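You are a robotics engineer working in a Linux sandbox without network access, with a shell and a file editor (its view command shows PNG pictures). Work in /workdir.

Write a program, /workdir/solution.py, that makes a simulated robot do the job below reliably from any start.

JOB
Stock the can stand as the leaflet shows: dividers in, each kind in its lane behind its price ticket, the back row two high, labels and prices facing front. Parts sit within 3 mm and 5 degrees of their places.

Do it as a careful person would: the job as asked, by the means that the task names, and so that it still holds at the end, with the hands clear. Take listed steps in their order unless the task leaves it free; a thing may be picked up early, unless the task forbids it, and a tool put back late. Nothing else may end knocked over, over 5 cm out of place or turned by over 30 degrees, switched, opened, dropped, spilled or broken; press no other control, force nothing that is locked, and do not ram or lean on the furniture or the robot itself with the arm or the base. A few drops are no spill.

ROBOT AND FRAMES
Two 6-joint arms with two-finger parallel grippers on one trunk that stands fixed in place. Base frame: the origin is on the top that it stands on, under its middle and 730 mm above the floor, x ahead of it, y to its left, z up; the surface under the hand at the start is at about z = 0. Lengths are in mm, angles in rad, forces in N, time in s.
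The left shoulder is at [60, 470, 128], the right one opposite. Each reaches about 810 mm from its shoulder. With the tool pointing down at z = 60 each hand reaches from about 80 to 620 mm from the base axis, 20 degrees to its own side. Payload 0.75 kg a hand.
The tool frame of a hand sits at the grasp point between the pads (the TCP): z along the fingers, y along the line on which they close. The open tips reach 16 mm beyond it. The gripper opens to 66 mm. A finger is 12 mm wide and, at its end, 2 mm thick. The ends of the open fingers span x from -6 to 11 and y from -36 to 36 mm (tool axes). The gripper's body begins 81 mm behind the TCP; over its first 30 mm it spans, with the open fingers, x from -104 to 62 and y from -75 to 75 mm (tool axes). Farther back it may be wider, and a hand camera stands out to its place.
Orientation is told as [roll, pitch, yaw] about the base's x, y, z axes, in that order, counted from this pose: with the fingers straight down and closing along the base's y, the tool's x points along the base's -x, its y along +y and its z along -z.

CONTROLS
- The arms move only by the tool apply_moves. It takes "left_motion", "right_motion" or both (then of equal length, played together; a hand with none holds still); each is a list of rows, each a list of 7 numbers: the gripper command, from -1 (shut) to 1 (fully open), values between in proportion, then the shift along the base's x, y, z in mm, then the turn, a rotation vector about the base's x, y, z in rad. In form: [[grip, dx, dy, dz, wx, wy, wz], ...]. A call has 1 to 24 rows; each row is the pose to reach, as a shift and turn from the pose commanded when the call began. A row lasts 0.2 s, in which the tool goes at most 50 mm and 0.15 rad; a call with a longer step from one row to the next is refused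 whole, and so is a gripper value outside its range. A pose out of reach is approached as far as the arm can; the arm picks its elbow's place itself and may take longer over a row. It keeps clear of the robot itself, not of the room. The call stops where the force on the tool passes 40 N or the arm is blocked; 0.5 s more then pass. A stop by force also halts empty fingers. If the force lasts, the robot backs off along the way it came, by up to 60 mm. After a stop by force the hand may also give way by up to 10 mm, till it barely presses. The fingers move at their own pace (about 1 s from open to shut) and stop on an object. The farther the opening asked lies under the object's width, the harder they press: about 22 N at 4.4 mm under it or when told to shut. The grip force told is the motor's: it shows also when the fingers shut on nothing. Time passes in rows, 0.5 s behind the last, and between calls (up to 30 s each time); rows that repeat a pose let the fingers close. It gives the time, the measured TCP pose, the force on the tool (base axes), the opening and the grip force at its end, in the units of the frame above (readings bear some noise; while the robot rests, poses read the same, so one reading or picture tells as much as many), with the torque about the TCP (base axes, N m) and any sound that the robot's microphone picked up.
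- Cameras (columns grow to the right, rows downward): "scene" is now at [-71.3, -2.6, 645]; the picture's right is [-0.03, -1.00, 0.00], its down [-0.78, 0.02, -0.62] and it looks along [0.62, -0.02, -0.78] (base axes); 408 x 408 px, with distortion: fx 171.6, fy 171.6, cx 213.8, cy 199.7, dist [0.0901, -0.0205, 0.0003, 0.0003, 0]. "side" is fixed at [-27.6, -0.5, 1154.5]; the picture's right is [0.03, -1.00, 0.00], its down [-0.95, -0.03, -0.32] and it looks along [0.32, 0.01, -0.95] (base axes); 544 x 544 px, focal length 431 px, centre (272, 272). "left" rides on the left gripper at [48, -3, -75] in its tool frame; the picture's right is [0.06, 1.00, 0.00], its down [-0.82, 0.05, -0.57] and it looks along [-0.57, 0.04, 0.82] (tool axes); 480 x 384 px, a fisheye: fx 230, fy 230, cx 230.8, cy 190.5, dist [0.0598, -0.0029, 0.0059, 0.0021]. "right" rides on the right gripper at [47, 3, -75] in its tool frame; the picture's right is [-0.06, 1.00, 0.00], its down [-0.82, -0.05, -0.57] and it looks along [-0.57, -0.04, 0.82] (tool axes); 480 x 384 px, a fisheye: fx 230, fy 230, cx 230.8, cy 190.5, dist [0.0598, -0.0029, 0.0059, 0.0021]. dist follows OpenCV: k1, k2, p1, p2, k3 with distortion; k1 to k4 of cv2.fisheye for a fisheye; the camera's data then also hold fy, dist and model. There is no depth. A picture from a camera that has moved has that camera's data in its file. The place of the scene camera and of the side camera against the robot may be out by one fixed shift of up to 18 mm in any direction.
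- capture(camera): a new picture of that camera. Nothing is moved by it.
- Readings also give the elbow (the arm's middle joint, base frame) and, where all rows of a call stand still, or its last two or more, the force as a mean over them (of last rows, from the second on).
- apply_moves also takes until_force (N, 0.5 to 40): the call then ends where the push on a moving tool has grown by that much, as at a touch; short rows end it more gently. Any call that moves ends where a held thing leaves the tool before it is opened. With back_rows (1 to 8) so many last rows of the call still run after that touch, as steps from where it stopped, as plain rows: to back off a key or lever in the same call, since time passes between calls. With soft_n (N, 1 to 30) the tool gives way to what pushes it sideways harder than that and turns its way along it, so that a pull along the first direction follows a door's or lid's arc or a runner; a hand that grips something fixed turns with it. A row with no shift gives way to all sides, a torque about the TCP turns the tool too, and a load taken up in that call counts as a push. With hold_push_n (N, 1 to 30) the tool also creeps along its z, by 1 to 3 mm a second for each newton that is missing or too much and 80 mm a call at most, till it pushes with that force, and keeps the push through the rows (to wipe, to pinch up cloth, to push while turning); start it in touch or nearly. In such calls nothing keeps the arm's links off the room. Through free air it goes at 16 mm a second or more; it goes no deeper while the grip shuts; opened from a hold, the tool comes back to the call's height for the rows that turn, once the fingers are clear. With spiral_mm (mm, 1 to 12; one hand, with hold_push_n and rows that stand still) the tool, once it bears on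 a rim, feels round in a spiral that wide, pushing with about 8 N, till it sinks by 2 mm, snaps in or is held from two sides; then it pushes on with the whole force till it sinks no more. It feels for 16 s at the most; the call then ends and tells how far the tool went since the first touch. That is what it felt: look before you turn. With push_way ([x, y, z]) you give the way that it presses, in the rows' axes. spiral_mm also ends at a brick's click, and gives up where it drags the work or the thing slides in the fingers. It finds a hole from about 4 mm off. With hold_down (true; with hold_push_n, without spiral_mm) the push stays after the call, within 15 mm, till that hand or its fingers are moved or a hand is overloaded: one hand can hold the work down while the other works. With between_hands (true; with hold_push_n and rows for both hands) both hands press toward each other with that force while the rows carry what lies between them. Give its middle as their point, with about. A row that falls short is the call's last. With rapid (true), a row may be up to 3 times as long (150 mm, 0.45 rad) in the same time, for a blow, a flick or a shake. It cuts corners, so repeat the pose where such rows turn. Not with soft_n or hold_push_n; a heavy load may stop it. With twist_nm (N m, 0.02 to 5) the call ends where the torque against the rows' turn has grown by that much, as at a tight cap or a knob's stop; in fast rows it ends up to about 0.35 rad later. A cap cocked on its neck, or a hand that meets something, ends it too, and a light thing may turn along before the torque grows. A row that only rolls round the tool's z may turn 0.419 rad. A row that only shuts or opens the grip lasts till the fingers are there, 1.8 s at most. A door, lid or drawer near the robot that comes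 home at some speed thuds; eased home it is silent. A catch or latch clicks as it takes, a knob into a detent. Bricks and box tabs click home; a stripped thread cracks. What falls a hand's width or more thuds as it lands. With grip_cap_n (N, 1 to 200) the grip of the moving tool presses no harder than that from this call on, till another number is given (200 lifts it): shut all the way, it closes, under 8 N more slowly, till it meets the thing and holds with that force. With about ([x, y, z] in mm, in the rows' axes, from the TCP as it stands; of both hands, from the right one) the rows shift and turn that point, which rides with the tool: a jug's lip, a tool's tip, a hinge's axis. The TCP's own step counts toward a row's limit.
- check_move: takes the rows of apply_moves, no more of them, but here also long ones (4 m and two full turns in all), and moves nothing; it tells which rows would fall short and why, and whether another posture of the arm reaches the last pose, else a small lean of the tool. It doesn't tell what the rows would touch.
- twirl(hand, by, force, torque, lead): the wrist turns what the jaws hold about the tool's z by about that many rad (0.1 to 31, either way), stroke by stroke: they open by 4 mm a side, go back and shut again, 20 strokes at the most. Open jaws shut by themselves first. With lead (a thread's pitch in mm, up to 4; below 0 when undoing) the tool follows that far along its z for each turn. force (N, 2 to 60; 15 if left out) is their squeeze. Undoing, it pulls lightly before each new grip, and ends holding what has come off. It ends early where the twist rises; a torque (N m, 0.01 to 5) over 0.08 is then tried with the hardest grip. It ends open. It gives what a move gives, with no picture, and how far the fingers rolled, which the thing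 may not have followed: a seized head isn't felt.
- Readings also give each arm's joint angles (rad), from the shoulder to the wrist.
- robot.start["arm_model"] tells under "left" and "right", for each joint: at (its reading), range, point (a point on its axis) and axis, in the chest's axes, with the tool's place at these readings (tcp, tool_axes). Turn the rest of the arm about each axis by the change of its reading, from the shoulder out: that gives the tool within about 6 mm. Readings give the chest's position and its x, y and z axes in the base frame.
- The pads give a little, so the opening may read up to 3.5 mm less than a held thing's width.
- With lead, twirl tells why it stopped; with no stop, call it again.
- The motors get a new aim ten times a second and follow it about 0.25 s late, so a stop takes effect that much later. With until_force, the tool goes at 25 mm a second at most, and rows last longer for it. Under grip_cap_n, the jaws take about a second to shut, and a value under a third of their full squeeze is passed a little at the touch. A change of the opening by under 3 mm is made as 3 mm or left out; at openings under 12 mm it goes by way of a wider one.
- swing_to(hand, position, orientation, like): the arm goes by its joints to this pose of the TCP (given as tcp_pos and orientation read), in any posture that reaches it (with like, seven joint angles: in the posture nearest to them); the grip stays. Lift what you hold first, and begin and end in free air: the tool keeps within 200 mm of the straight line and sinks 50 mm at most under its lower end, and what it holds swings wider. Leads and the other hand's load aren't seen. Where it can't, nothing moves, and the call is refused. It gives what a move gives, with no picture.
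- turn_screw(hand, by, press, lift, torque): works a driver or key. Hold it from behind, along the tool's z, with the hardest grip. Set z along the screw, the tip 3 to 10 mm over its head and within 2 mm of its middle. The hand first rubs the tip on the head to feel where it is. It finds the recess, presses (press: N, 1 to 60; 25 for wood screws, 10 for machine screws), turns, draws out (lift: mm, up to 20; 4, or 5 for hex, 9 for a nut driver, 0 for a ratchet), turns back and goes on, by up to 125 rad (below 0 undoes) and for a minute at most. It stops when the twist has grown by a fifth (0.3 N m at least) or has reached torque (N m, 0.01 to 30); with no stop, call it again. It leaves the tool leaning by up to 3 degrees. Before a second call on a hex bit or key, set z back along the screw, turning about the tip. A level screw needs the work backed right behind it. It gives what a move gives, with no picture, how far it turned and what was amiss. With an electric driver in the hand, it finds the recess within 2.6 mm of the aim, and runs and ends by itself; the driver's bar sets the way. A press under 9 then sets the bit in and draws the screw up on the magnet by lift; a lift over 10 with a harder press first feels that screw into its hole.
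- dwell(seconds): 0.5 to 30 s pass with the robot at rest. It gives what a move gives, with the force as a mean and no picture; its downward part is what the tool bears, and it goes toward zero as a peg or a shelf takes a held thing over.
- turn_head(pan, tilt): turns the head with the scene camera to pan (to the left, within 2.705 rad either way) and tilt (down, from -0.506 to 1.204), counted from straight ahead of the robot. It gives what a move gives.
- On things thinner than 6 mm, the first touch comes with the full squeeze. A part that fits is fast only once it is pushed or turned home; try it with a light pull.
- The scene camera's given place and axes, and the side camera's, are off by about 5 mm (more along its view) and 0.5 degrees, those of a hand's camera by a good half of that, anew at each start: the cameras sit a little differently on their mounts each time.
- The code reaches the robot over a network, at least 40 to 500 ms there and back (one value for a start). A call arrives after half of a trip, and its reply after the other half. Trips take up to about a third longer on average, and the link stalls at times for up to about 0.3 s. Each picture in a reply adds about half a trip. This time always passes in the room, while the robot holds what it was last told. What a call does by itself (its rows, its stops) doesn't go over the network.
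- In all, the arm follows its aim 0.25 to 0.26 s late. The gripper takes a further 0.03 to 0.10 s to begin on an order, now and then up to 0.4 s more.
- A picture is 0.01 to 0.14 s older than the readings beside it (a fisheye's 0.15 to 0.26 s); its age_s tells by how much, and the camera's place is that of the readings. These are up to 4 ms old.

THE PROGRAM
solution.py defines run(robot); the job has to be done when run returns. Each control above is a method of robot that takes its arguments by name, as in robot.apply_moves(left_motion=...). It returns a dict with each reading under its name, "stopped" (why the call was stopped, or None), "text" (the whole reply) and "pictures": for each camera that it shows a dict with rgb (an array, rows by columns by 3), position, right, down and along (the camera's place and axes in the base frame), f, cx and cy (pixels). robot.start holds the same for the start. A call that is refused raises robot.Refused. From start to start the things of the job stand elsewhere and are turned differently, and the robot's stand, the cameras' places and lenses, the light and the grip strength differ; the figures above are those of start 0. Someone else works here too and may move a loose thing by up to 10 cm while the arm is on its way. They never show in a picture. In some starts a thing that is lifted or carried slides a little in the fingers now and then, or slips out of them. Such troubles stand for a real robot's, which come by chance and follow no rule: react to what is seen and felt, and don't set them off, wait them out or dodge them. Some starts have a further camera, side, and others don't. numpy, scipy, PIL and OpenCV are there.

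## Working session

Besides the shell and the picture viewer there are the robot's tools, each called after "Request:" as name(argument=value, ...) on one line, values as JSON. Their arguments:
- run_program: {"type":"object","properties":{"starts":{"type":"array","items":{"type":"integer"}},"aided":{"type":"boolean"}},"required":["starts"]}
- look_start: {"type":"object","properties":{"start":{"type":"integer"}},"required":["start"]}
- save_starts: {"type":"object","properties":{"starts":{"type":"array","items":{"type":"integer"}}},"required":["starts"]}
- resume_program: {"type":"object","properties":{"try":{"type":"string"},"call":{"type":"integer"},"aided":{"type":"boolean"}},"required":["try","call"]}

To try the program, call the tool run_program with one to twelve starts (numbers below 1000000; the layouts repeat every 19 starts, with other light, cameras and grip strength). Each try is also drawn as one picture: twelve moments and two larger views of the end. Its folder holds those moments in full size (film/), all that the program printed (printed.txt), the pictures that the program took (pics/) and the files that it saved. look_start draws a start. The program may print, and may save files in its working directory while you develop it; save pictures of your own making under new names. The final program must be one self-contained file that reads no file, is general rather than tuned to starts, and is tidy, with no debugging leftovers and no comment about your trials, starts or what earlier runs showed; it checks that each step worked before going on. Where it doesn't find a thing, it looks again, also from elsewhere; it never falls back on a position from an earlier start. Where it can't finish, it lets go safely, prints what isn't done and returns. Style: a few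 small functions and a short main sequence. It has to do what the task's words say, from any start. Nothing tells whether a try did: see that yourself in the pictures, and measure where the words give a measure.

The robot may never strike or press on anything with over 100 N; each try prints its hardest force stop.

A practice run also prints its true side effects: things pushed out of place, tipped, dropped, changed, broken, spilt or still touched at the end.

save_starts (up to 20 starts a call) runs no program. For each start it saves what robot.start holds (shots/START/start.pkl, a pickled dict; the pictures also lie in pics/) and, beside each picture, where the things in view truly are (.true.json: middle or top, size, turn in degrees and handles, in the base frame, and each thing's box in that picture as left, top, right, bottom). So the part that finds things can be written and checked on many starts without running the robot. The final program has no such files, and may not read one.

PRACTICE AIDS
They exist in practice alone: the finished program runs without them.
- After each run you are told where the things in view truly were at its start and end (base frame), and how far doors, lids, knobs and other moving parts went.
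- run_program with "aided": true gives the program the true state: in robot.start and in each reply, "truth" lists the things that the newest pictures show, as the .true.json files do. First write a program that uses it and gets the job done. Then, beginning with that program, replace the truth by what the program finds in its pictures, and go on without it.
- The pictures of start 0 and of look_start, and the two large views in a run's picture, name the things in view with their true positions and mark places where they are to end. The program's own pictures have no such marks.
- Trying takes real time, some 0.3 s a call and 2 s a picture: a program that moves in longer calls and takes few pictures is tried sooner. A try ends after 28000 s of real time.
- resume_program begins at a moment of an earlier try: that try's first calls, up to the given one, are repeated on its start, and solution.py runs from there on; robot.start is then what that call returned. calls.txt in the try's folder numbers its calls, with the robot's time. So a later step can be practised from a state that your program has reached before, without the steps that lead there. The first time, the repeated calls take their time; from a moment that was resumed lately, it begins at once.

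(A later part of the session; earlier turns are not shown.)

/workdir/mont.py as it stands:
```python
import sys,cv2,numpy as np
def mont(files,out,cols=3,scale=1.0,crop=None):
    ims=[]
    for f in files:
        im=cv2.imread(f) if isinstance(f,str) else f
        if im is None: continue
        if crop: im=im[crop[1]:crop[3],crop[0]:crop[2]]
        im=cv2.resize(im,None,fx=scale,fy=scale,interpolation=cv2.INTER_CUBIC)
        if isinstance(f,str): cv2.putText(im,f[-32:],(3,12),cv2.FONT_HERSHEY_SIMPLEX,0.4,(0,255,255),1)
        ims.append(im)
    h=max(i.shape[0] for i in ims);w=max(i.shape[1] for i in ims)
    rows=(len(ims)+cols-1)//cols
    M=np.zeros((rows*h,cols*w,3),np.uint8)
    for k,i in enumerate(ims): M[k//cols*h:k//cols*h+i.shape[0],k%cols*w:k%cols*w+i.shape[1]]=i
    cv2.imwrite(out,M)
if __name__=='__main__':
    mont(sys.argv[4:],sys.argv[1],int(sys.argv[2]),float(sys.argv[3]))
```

View /workdir/runs/002_start1/pics/000_side.png

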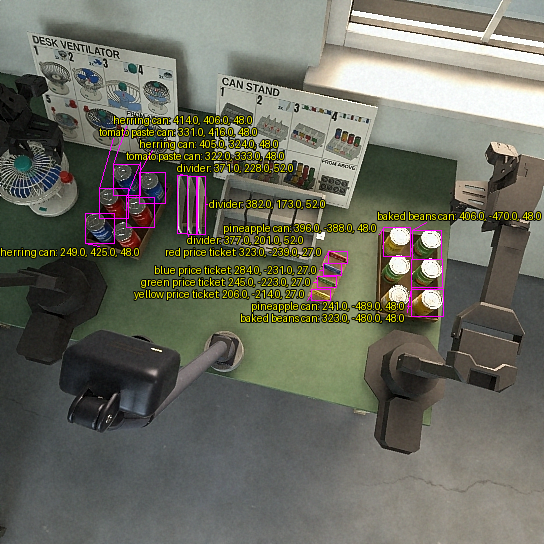

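```bash
mkdir -p /workdir/dev && cd /workdir/dev && cat > base.py <<'E'
import numpy as np, cv2, pickle, time, os
from scipy.spatial.transform import Rotation as Rot
np.set_printoptions(precision=2,suppress=True,linewidth=160)
DOWN=np.diag([-1.,1.,-1.])
def rot(v): return Rot.from_rotvec(v).as_matrix()
def rotvec(R): return Rot.from_matrix(R).as_rotvec()
def rz(a): return rot([0,0,a])
def tool_R(azi,tilt): return rz(azi)@rot([0,-tilt,0])@DOWN
def read_pose(r,h): return np.array(r[h+'_tcp_pos']),Rot.from_euler('xyz',r[h+'_orientation']).as_matrix()@DOWN
D=np.radians
class Ex:
    def __init__(s,robot):
        s.robot=robot; s.r=robot.start; s.grip={'left':1.,'right':1.}; s.n=0; s.log=[]
    def call(s,name,**k):
        t=time.time()
        r=getattr(s.robot,name)(**k)
        if 'left_tcp_pos' in r: s.r=r
        s.dt=time.time()-t
        return r
    def rel(s,h,dp,dw=(0,0,0),step=35,rstep=0.12,hold=0,**k):
        dp=np.array(dp,float);dw=np.array(dw,float)
        n=int(max(1,np.ceil(np.linalg.norm(dp)/step),np.ceil(np.linalg.norm(dw)/rstep)))
        m=int(np.ceil(n/20))
        n=int(np.ceil(n/m))
        for j in range(m):
            rows=[[s.grip[h],*(dp*(i+1)/n/m),*(dw*(i+1)/n/m)] for i in range(n)]
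            rows+= [rows[-1]]*hold
            r=s.call('apply_moves',**{h+'_motion':[[float(x) for x in w] for w in rows]},**k)
            if r['stopped']: print('STOP',r['stopped']); break
        return r
    def go(s,h,p,R,it=1,**k):
        for i in range(it):
            p0,R0=read_pose(s.r,h)
            s.rel(h,np.array(p)-p0,rotvec(R@R0.T),**k)
            p1,R1=read_pose(s.r,h)
            print(h,'go',np.array(p),'err',p1-p,np.degrees(rotvec(R1@R.T)),'F',s.r[h+'_contact_force'],'t',s.r['clock'],'dt %.1f'%s.dt,list(s.r.get('pictures',{})))
    def shot(s,cam,tag=''):
        r=s.call('capture',camera=cam)
        p=dict(r['pictures'][cam]); p['reading']={k:v for k,v in s.r.items() if k not in('pictures','text')}; p['cam']=cam; p['tag']=tag; p['truth']=r.get('truth')
        s.log.append(p); print('shot',len(s.log)-1,cam,tag,'dt %.1f'%s.dt)
        return r
    def save(s): pickle.dump(s.log,open('log.pkl','wb'))
E
cat > e1.py <<'E'
def run(robot):
    e=Ex(robot)
    print(os.getcwd(), os.listdir('.'))
    print(robot.start.keys())
    print(robot.start.get('truth'))
    r=e.rel('left',[0,0,-10]); print(r['text']); print(r.keys())
    r=e.shot('left'); print(r['text']); print(r.keys())
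    e.go('right',[300,-450,300],tool_R(0,0))
    for p,a,t in [((330,330,230),0,0),((260,340,150),0,10),((300,200,200),0,0),((300,150,200),-40,10),((300,50,200),-20,0),((330,0,170),0,0),((370,0,190),-50,-10),((400,0,200),-20,30),((260,0,130),0,20),((260,0,130),-60,10),((300,100,160),-90,10)]:
        e.go('left',p,tool_R(D(a),D(t)),it=2); e.shot('left')
    e.go('left',[300,200,250],tool_R(0,0))
    e.go('left',[250,450,300],tool_R(0,0))
    for p,a,t in [((380,-420,230),0,0),((300,-420,160),0,0),((280,-230,150),0,0),((240,-210,90),-17,10),((330,-230,120),60,0),((330,-60,170),0,0),((380,-40,170),60,0),((370,-120,160),90,10),((330,120,150),70,30)]:
        e.go('right',p,tool_R(D(a),D(t)),it=2); e.shot('right')
    e.go('right',[300,-200,250],tool_R(0,0))
    e.go('right',[250,-450,300],tool_R(0,0))
    e.shot('scene'); e.shot('side')
    e.save()
E
cat base.py e1.py > ../solution.py
```

```text
(no output)
```

Request:
run_program(starts=[0], aided=true)

```text
start 0: the program ran to its end; ended at 79 s after 69 calls; force stops 0; side effects: none; picture: runs/003_start0/film.png
truly, at the start (base frame, mm): divider middle [401.0, 224.0, 52.0], turned -102.0 degrees; divider middle [396.0, 197.0, 52.0], turned -102.0 degrees; divider middle [390.0, 169.0, 52.0], turned -102.0 degrees; blue price ticket middle [357.0, -237.0, 27.0], turned -107.0 degrees; yellow price ticket middle [280.0, -214.0, 27.0], turned -107.0 degrees; red price ticket middle [395.0, -248.0, 27.0], turned -107.0 degrees; green price ticket middle [318.0, -225.0, 27.0], turned -107.0 degrees; herring can middle [222.0, 390.0, 48.0], turned -57.0 degrees; pineapple can middle [353.0, -453.0, 48.0], turned -62.0 degrees; tomato paste can middle [304.0, 306.0, 48.0], turned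 -89.0 degrees; baked beans can middle [435.0, -462.0, 48.0], turned -120.0 degrees; herring can middle [387.0, 305.0, 48.0], turned -140.0 degrees; pineapple can middle [527.0, -389.0, 48.0], turned -109.0 degrees; tomato paste can middle [305.0, 389.0, 48.0], turned -101.0 degrees; baked beans can middle [518.0, -471.0, 48.0], turned -146.0 degrees; herring can middle [388.0, 388.0, 48.0], turned -140.0 degrees
truly, at the end (base frame, mm): divider middle [401.0, 224.0, 52.0], turned -102.0 degrees; divider middle [396.0, 197.0, 52.0], turned -102.0 degrees; divider middle [390.0, 169.0, 52.0], turned -102.0 degrees; blue price ticket middle [357.0, -237.0, 27.0], turned -107.0 degrees; yellow price ticket middle [280.0, -214.0, 27.0], turned -107.0 degrees; red price ticket middle [395.0, -248.0, 27.0], turned -107.0 degrees; green price ticket middle [318.0, -225.0, 27.0], turned -107.0 degrees; herring can middle [222.0, 390.0, 48.0], turned -57.0 degrees; pineapple can middle [353.0, -453.0, 48.0], turned -62.0 degrees; tomato paste can middle [304.0, 306.0, 48.0], turned -89.0 degrees; baked beans can middle [435.0, -462.0, 48.0], turned -120.0 degrees; herring can middle [387.0, 305.0, 48.0], turned -140.0 degrees; pineapple can middle [527.0, -389.0, 48.0], turned -109.0 degrees; tomato paste can middle [305.0, 389.0, 48.0], turned -101.0 degrees; baked beans can middle [518.0, -471.0, 48.0], turned -146.0 degrees; herring can middle [388.0, 388.0, 48.0], turned -140.0 degrees
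 dt 1.1
left go [300 200 250] err [ 0.  -0.5 -0.8] [ 3.38  0.16 -0.52] F [-0.3, -0.8, -5.7] t 40.7 dt 2.8 []
left go [250 450 300] err [ 3.5  0.9 13.9] [-1.49 -0.92  0.5 ] F [6.3, 0.0, 4.8] t 43.1 dt 1.8 []
right go [ 380 -420  230] err [-4.4 -1.2  1.8] [ 0.23 -0.17  0.23] F [-5.2, -1.5, -2.4] t 44.6 dt 1.1 []
right go [ 380 -420  230] err [-0.6  0.3 -1.1] [ 0.23 -0.12 -0.23] F [-7.5, -0.3, -2.9] t 45.6 dt 0.7 []
shot 12 right  dt 0.8
right go [ 300 -420  160] err [ 5.8  0.1 -0.1] [-0.23  0.63  0.23] F [6.0, 0.8, 1.6] t 47.5 dt 1.4 []
right go [ 300 -420  160] err [-0.8  0.  -1.4] [-0.17  0.   -0.11] F [6.2, 2.2, 1.8] t 48.5 dt 0.9 []
shot 13 right  dt 1.0
right go [ 280 -230  150] err [-3.3 -4.3  0.4] [-0.46 -0.69 -0.12] F [-3.4, -5.1, -1.2] t 50.9 dt 1.5 []
right go [ 280 -230  150] err [-0.4  2.2  0.4] [-0.12 -0.52 -0.12] F [-5.0, -5.0, -3.2] t 51.8 dt 0.9 []
shot 14 right  dt 1.0
right go [ 240 -210   90] err [2.5 1.6 5.6] [ 0.51 -0.06  0.36] F [-0.1, 0.6, 3.1] t 53.5 dt 1.1 []
right go [ 240 -210   90] err [-0.2  0.6 -1.3] [-0.14 -0.46 -0.19] F [0.7, 0.7, 3.8] t 54.5 dt 0.7 []
shot 15 right  dt 1.0
right go [ 330 -230  120] err [-2.5 -1.3 -3.6] [-0.4   0.56 -0.13] F [-5.7, -4.4, -1.5] t 58.0 dt 1.9 []
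right go [ 330 -230  120] err [-0.9 -0.7 -2.5] [-0.23  0.4   0.39] F [-4.8, -3.6, -1.6] t 58.9 dt 0.8 []
shot 16 right  dt 0.8
right go [330 -60 170] err [ 3.2  0.3 -0.4] [-0.92 -0.57 -0.12] F [-5.9, -10.6, -3.5] t 61.9 dt 1.5 []
right go [330 -60 170] err [ 1.2  1.9 -2.2] [-0.63 -0.11 -0.12] F [3.2, 5.2, 3.4] t 62.8 dt 0.6 []
shot 17 right  dt 0.7
right go [380 -40 170] err [-1.4  0.   1. ] [-0.01  1.59 -0.02] F [-11.2, -12.1, -5.4] t 65.8 dt 1.9 []
right go [380 -40 170] err [  1.1  -0.2 -11. ] [-0.88  1.11 -0.07] F [6.2, 8.0, 2.6] t 66.7 dt 0.6 []
shot 18 right  dt 0.8
right go [ 370 -120  160] err [ 0.7  2.1 -0.1] [0.31 0.9  0.06] F [7.9, 9.2, 2.1] t 68.8 dt 1.1 []
right go [ 370 -120  160] err [ 0.2 -1.4  0.1] [0.31 0.17 0.21] F [8.1, 7.1, 2.0] t 69.7 dt 0.7 []
shot 19 right  dt 0.9
right go [330 120 150] err [-2.2 -5.   8. ] [-0.25 -1.28 -0.33] F [-6.0, -14.1, -2.7] t 72.2 dt 1.5 []
right go [330 120 150] err [-1.3  2.3  0.2] [ 0.23 -0.45 -0.42] F [-7.1, -14.9, -3.4] t 73.1 dt 0.6 []
shot 20 right  dt 0.8
right go [ 300 -200  250] err [ 6.4  7.7 -0.3] [-1.32 -0.52  0.45] F [5.8, 6.7, 2.3] t 76.4 dt 1.8 []
right go [ 250 -450  300] err [-0.4 -3.6  8.1] [ 1.03  0.22 -0.58] F [5.6, 1.4, 2.8] t 78.7 dt 1.7 []
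shot 21 scene  dt 0.6
shot 22 side  dt 0.8
```

```bash
cd /workdir; ls runs/003_start0 runs/003_start0/pics | head -40; head -c 6500 runs/003_start0/printed.txt | cut -c1-420; head -5 runs/003_start0/calls.txt | cut -c1-300
```

```text
runs/003_start0:
calls.txt
film
film.png
log.pkl
pics
printed.txt
solution.py

runs/003_start0/pics:
000_left.json
000_left.png
000_right.json
000_right.png
000_scene.json
000_scene.png
000_side.json
000_side.png
002_left.json
002_left.png
007_left.json
007_left.png
010_left.json
010_left.png
014_left.json
014_left.png
017_left.json
017_left.png
021_left.json
021_left.png
024_left.json
024_left.png
028_left.json
028_left.png
031_left.json
031_left.png
035_left.json
035_left.png
038_left.json
038_left.png
/workdir/runs/003_start0 ['.link', 'solution.py', 'printed.txt', 'pics']
dict_keys(['stopped', 'text', 'clock', 'left_tcp_pos', 'left_orientation', 'left_contact_force', 'left_torque', 'left_opening', 'left_grip_force', 'left_joint angles', 'left_elbow', 'right_tcp_pos', 'right_orientation', 'right_contact_force', 'right_torque', 'right_opening', 'right_grip_force', 'right_joint angles', 'right_elbow', 'chest position', 'chest axes', 'head pan, tilt', 'truth', 'pictures', 'arm_model'])
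[{'name': 'divider', 'centre': [401.0, 224.0, 52.0], 'size': [6.0, 140.0, 90.0], 'yaw': -102.0, 'tilt': 0, 'foot_top_z': [7.0, 97.0]}, {'name': 'divider', 'centre': [396.0, 197.0, 52.0], 'size': [6.0, 140.0, 90.0], 'yaw': -102.0, 'tilt': 0, 'foot_top_z': [7.0, 97.0]}, {'name': 'divider', 'centre': [390.0, 169.0, 52.0], 'size': [6.0, 140.0, 90.0], 'yaw': -102.0, 'tilt': 0, 'foot_top_z': [7.0, 97.0]}, {'name': 'blue pr
clock: 0.9
left_tcp_pos: [301.5, 470.0, 315.7]
left_orientation: [0.002, 0.016, -0.005]
left_contact_force: [5.0, -0.6, 5.8]
left_torque: [-0.01, 0.23, 0.0]
left_opening: 66.1
left_grip_force: 0.0
left_joint angles: [0.002, -0.337, 0.0, 1.621, -0.002, 1.874, -0.003]
left_elbow: [17.0, 470.1, 430.9]
right_tcp_pos: [292.3, -299.7, 353.1]
right_orientation: [-0.003, 0.005, 0.002]
right_contact_force: [-1.6, -0.9, -1.4]
right_torque: [0.01, -0.12, -0.05]
right_opening: 66.1
right_grip_force: 0.0
right_joint angles: [0.634, -0.148, 0.0, 1.311, 0.0, 1.988, 0.632]
right_elbow: [72.1, -461.9, 434.2]
left joints allow a turn about the tool's z of: [2.967, -2.967]
chest position: [-0.1, 0.0, 128.2]
chest axes: [[1.0, 0.0, 0.0], [0.0, 1.0, 0.0], [0.0, 0.0, 1.0]]
head pan, tilt: [-0.03, 0.902]
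dict_keys(['stopped', 'text', 'clock', 'left_tcp_pos', 'left_orientation', 'left_contact_force', 'left_torque', 'left_opening', 'left_grip_force', 'left_joint angles', 'left_elbow', 'right_tcp_pos', 'right_orientation', 'right_contact_force', 'right_torque', 'right_opening', 'right_grip_force', 'right_joint angles', 'right_elbow', "left joints allow a turn about the tool's z of", 'chest position', 'chest axes', 'head
shot 0 left  dt 1.1
taken
dict_keys(['stopped', 'text', 'taken', 'truth', 'pictures'])
right go [ 300 -450  300] err [ 1.8  1.3 -0.2] [0.   0.97 0.  ] F [6.3, 0.7, 5.8] t 3.0 dt 1.2 []
left go [330 330 230] err [-3.1 -0.1  5.2] [-0.12 -1.32 -0.12] F [1.7, -0.3, 4.2] t 4.7 dt 1.2 []
left go [330 330 230] err [-0.4 -0.6 -1.5] [ 0.11 -0.17  0.11] F [-1.3, -0.2, 2.4] t 5.7 dt 0.8 []
shot 1 left  dt 1.3
left go [260 340 150] err [ 2.5  0.5 -3.8] [0.62 1.52 0.1 ] F [6.8, -3.9, 1.4] t 7.5 dt 1.2 []
left go [260 340 150] err [-0.7 -0.3 -1.3] [0.28 0.09 0.05] F [6.6, -4.8, 2.0] t 8.6 dt 0.8 []
shot 2 left  dt 0.9
left go [300 200 200] err [-0.5  4.8  0.2] [-0.51 -1.03  0.11] F [-5.8, 6.6, -4.4] t 10.7 dt 1.5 []
left go [300 200 200] err [ 0.  -0.9 -0.3] [ 0.11 -0.11 -0.06] F [-6.3, 7.5, -3.6] t 11.7 dt 1.0 []
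shot 3 left  dt 1.0
left go [300 150 200] err [-1.   0.3  0.2] [0.32 0.82 0.48] F [-4.3, 7.4, -3.2] t 14.1 dt 1.5 []
left go [300 150 200] err [ 0.9 -2.3  1.1] [-0.21 -0.08 -0.13] F [-1.0, 3.0, 0.4] t 15.0 dt 0.7 []
shot 4 left  dt 0.9
left go [300  50 200] err [ 1.1  2.  -2.3] [ 0.28 -0.41 -0.57] F [-6.2, 12.8, -4.9] t 16.8 dt 1.1 []
left go [300  50 200] err [ 0.1 -1.1 -0.2] [ 0.11 -0.04  0.  ] F [-7.0, 14.1, -6.6] t 17.8 dt 0.9 []
shot 5 left  dt 1.0
left go [330   0 170] err [-1.4 -1.6 -0.3] [ 0.29 -0.23 -0.23] F [-10.2, 17.3, -7.1] t 19.7 dt 1.2 []
left go [330   0 170] err [-0.5 -1.6 -0.5] [ 0.23 -0.17  0.11] F [1.0, -2.3, 2.4] t 20.7 dt 0.7 []
shot 6 left  dt 1.0
left go [370   0 190] err [-30.8   0.8 -17.3] [-3.33 -6.68 38.02] F [1.5, -1.6, 1.9] t 22.6 dt 1.4 []
left go [370   0 190] err [-30.3   1.1 -25.2] [-2.63 -6.36 36.54] F [-2.9, 2.6, -2.1] t 23.6 dt 1.1 []
shot 7 left  dt 0.8
left go [400   0 200] err [  1.5  -1.3 -10.7] [ 1.41  1.46 -0.87] F [9.9, -15.3, 4.2] t 25.7 dt 1.4 []
left go [400   0 200] err [ 0.6 -0.2  0.1] [-0.07 -0.49 -0.17] F [8.7, -15.2, 4.4] t 26.6 dt 0.7 []
shot 8 left  dt 0.9
left go [260   0 130] err [0.5 0.9 7. ] [ 0.26 -1.94 -0.13] F [3.6, -11.7, 0.7] t 28.8 dt 1.6 []
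left go [260   0 130] err [-3.3  1.6  4.4] [-0.    0.    0.69] F [0.3, -3.4, -0.8] t 29.9 dt 1.0 []
shot 9 left  dt 0.8
left go [260   0 130] err [-0.8  2.3  0.1] [0.43 2.28 0.3 ] F [-4.2, 7.4, -3.6] t 32.7 dt 1.8 []
left go [260   0 130] err [ 2.1 -0.5  1.1] [ 0.08  0.37 -0.27] F [1.1, -2.7, 0.3] t 33.7 dt 0.7 []
shot 10 left  dt 0.9
left go [300 100 160] err [ 1.4 -4.8 -2. ] [-0.49  0.79  0.59] F [6.9, -9.1, 1.3] t 35.9 dt 1.4 []
left go [300 100 160] err [-0.3  0.1  0.4] 
1 0.9 s apply_moves
2 1.1 s capture
3 3.0 s apply_moves
4 4.7 s apply_moves
5 5.7 s apply_moves
```

```bash
cd /workdir; cat > show.py <<'E'
import sys,pickle,cv2,numpy as np
from mont import mont
def load(run): return pickle.load(open(f'/workdir/runs/{run}/log.pkl','rb'))
def show(run,idx,out='v/a.png',cols=3,scale=1.3,flip=True,gam=1.0):
    L=load(run); ims=[]
    for i in idx:
        im=L[i]['rgb'][:,:,::-1].copy()
        if flip and L[i]['cam'] in('left','right'): im=im[::-1,::-1].copy()
        if gam!=1: im=(255*(im/255.)**gam).astype(np.uint8)
        cv2.putText(im,str(i),(3,14),cv2.FONT_HERSHEY_SIMPLEX,0.5,(0,255,255),1); ims.append(im)
    mont(ims,out,cols,scale)
E
python3 -c "
from show import *
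show('003_start0',range(1,12),cols=4,scale=1,gam=0.8)
show('003_start0',range(12,21),'v/b.png',cols=3,scale=1.1)"
```

```text
(no output)
```

View /workdir/v/a.png

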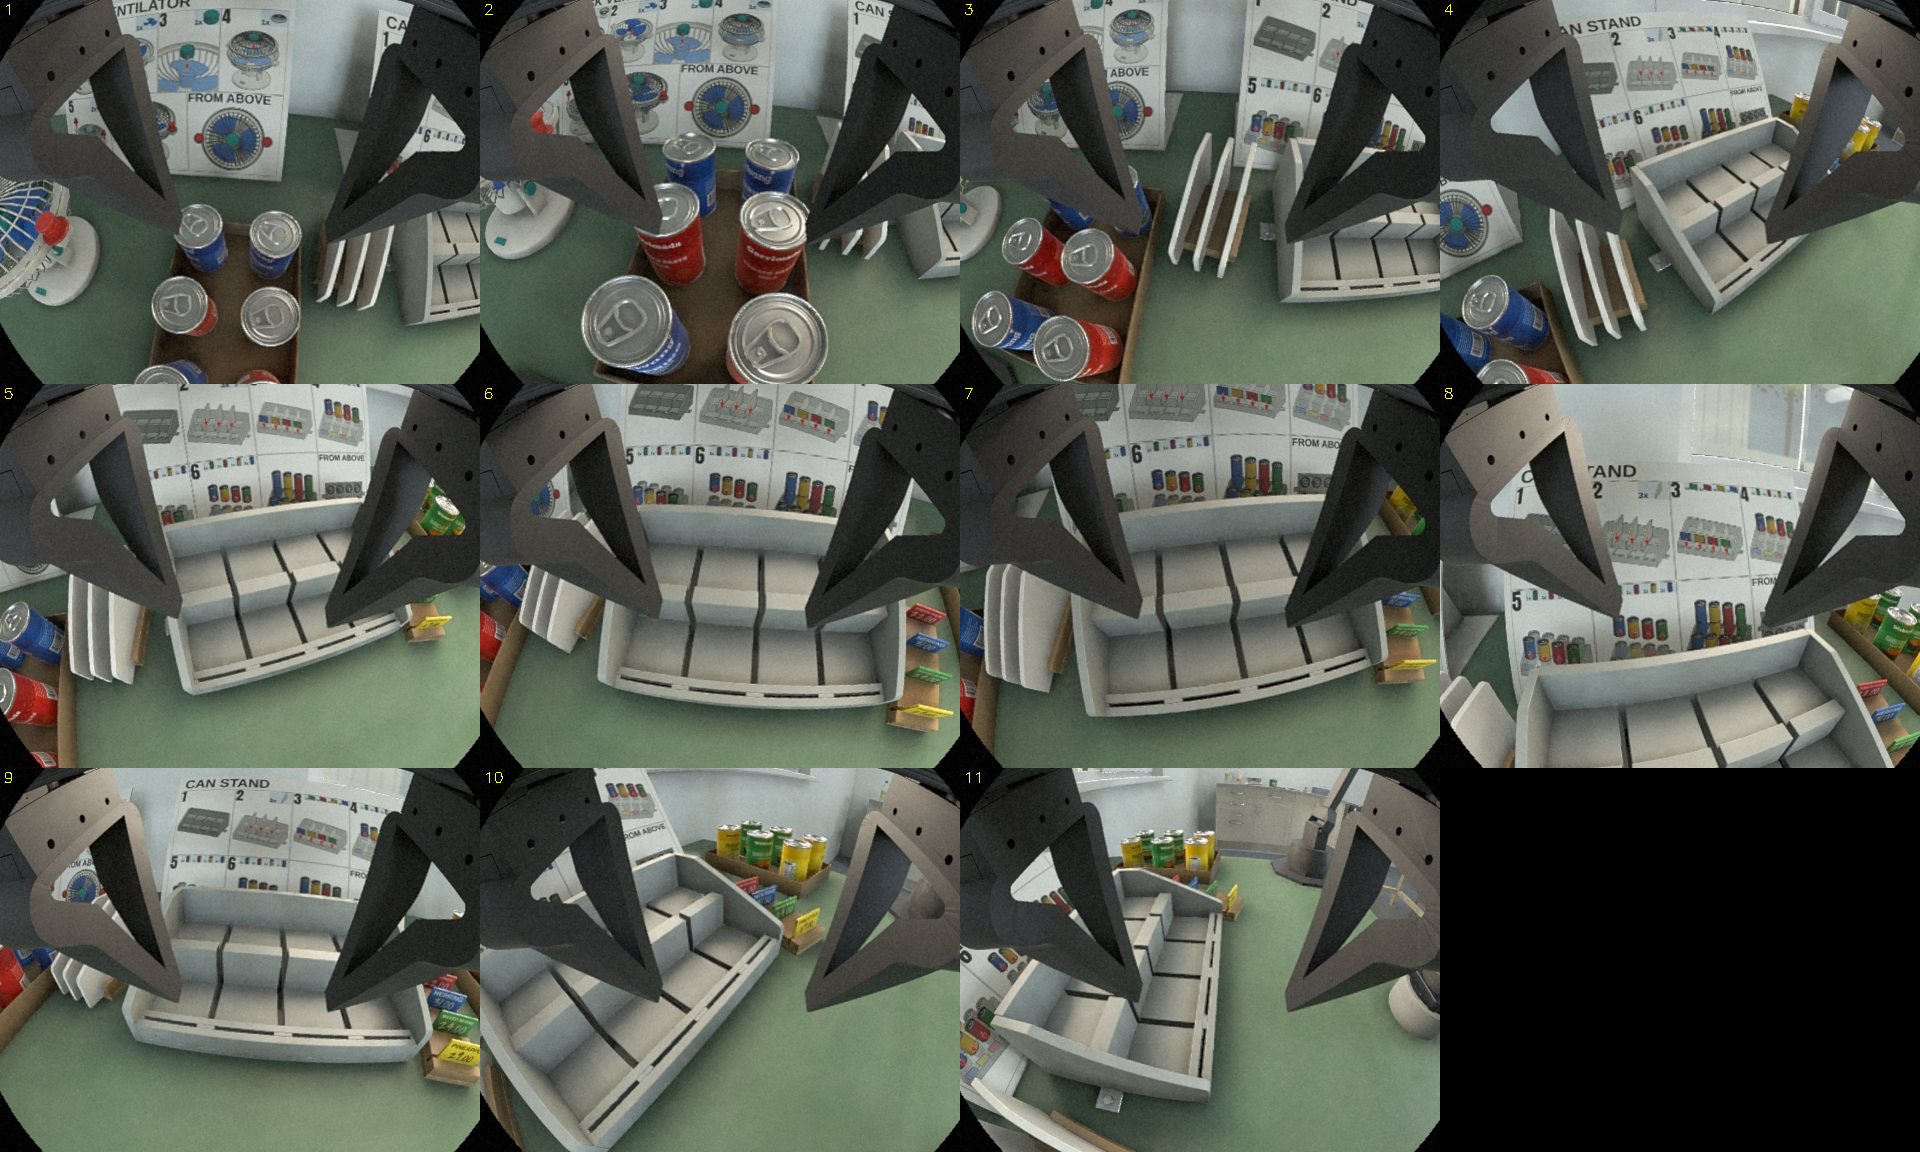

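View /workdir/v/b.png

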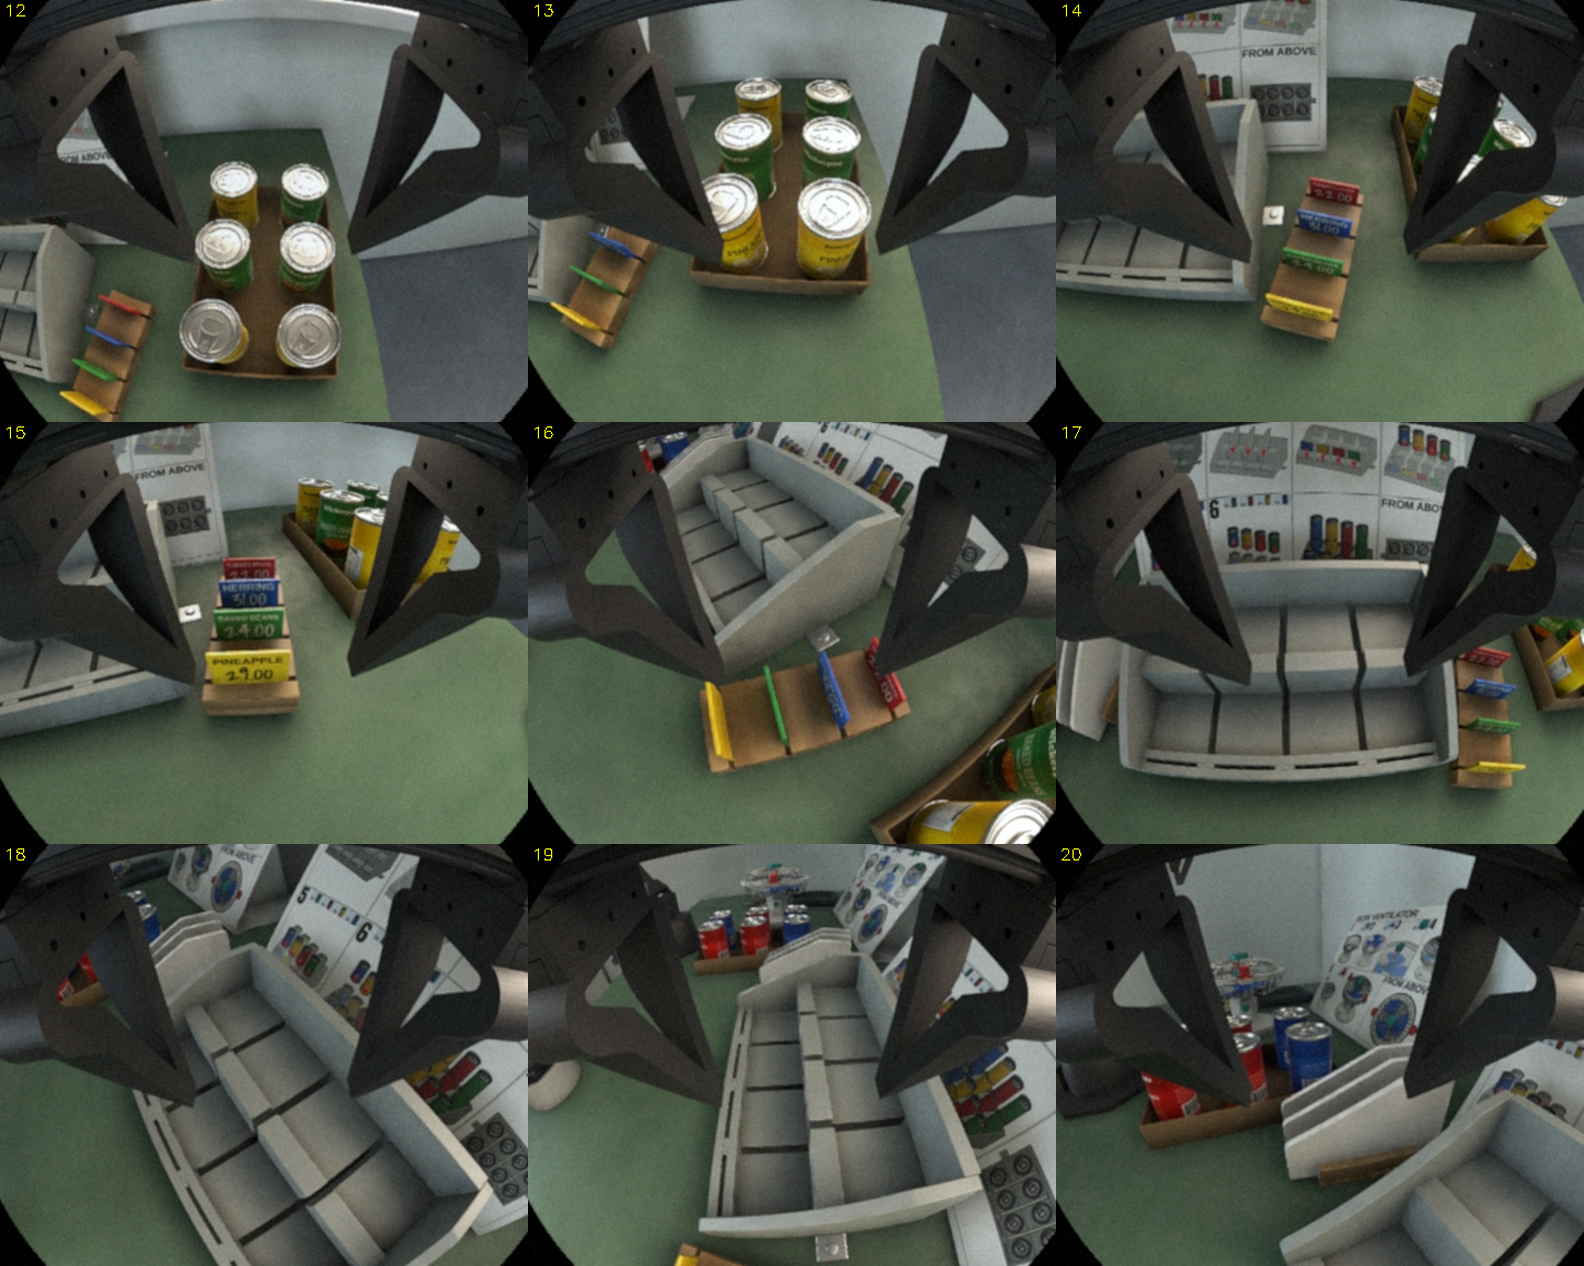

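```bash
cd /workdir; cat >> show.py <<'E'
def grid(run,i,box,scale,out,gam=1.0):
    L=load(run); im=L[i]['rgb'][:,:,::-1].copy()
    x0,y0,x1,y1=box
    im=(255*(im/255.)**gam).astype(np.uint8)
    im=cv2.resize(im[::-1,::-1][y0:y1,x0:x1],None,fx=scale,fy=scale,interpolation=cv2.INTER_CUBIC)
    cv2.imwrite(out,im)
E
python3 -c "
from show import *
grid('003_start0',11,(0,80,320,384),4,'v/a.png',0.8)
grid('003_start0',6,(100,100,460,350),4,'v/b.png',0.8)
grid('003_start0',19,(130,80,450,384),4,'v/c.png',0.8)
grid('003_start0',10,(0,70,360,384),4,'v/d.png',0.8)
"
```

```text
(no output)
```

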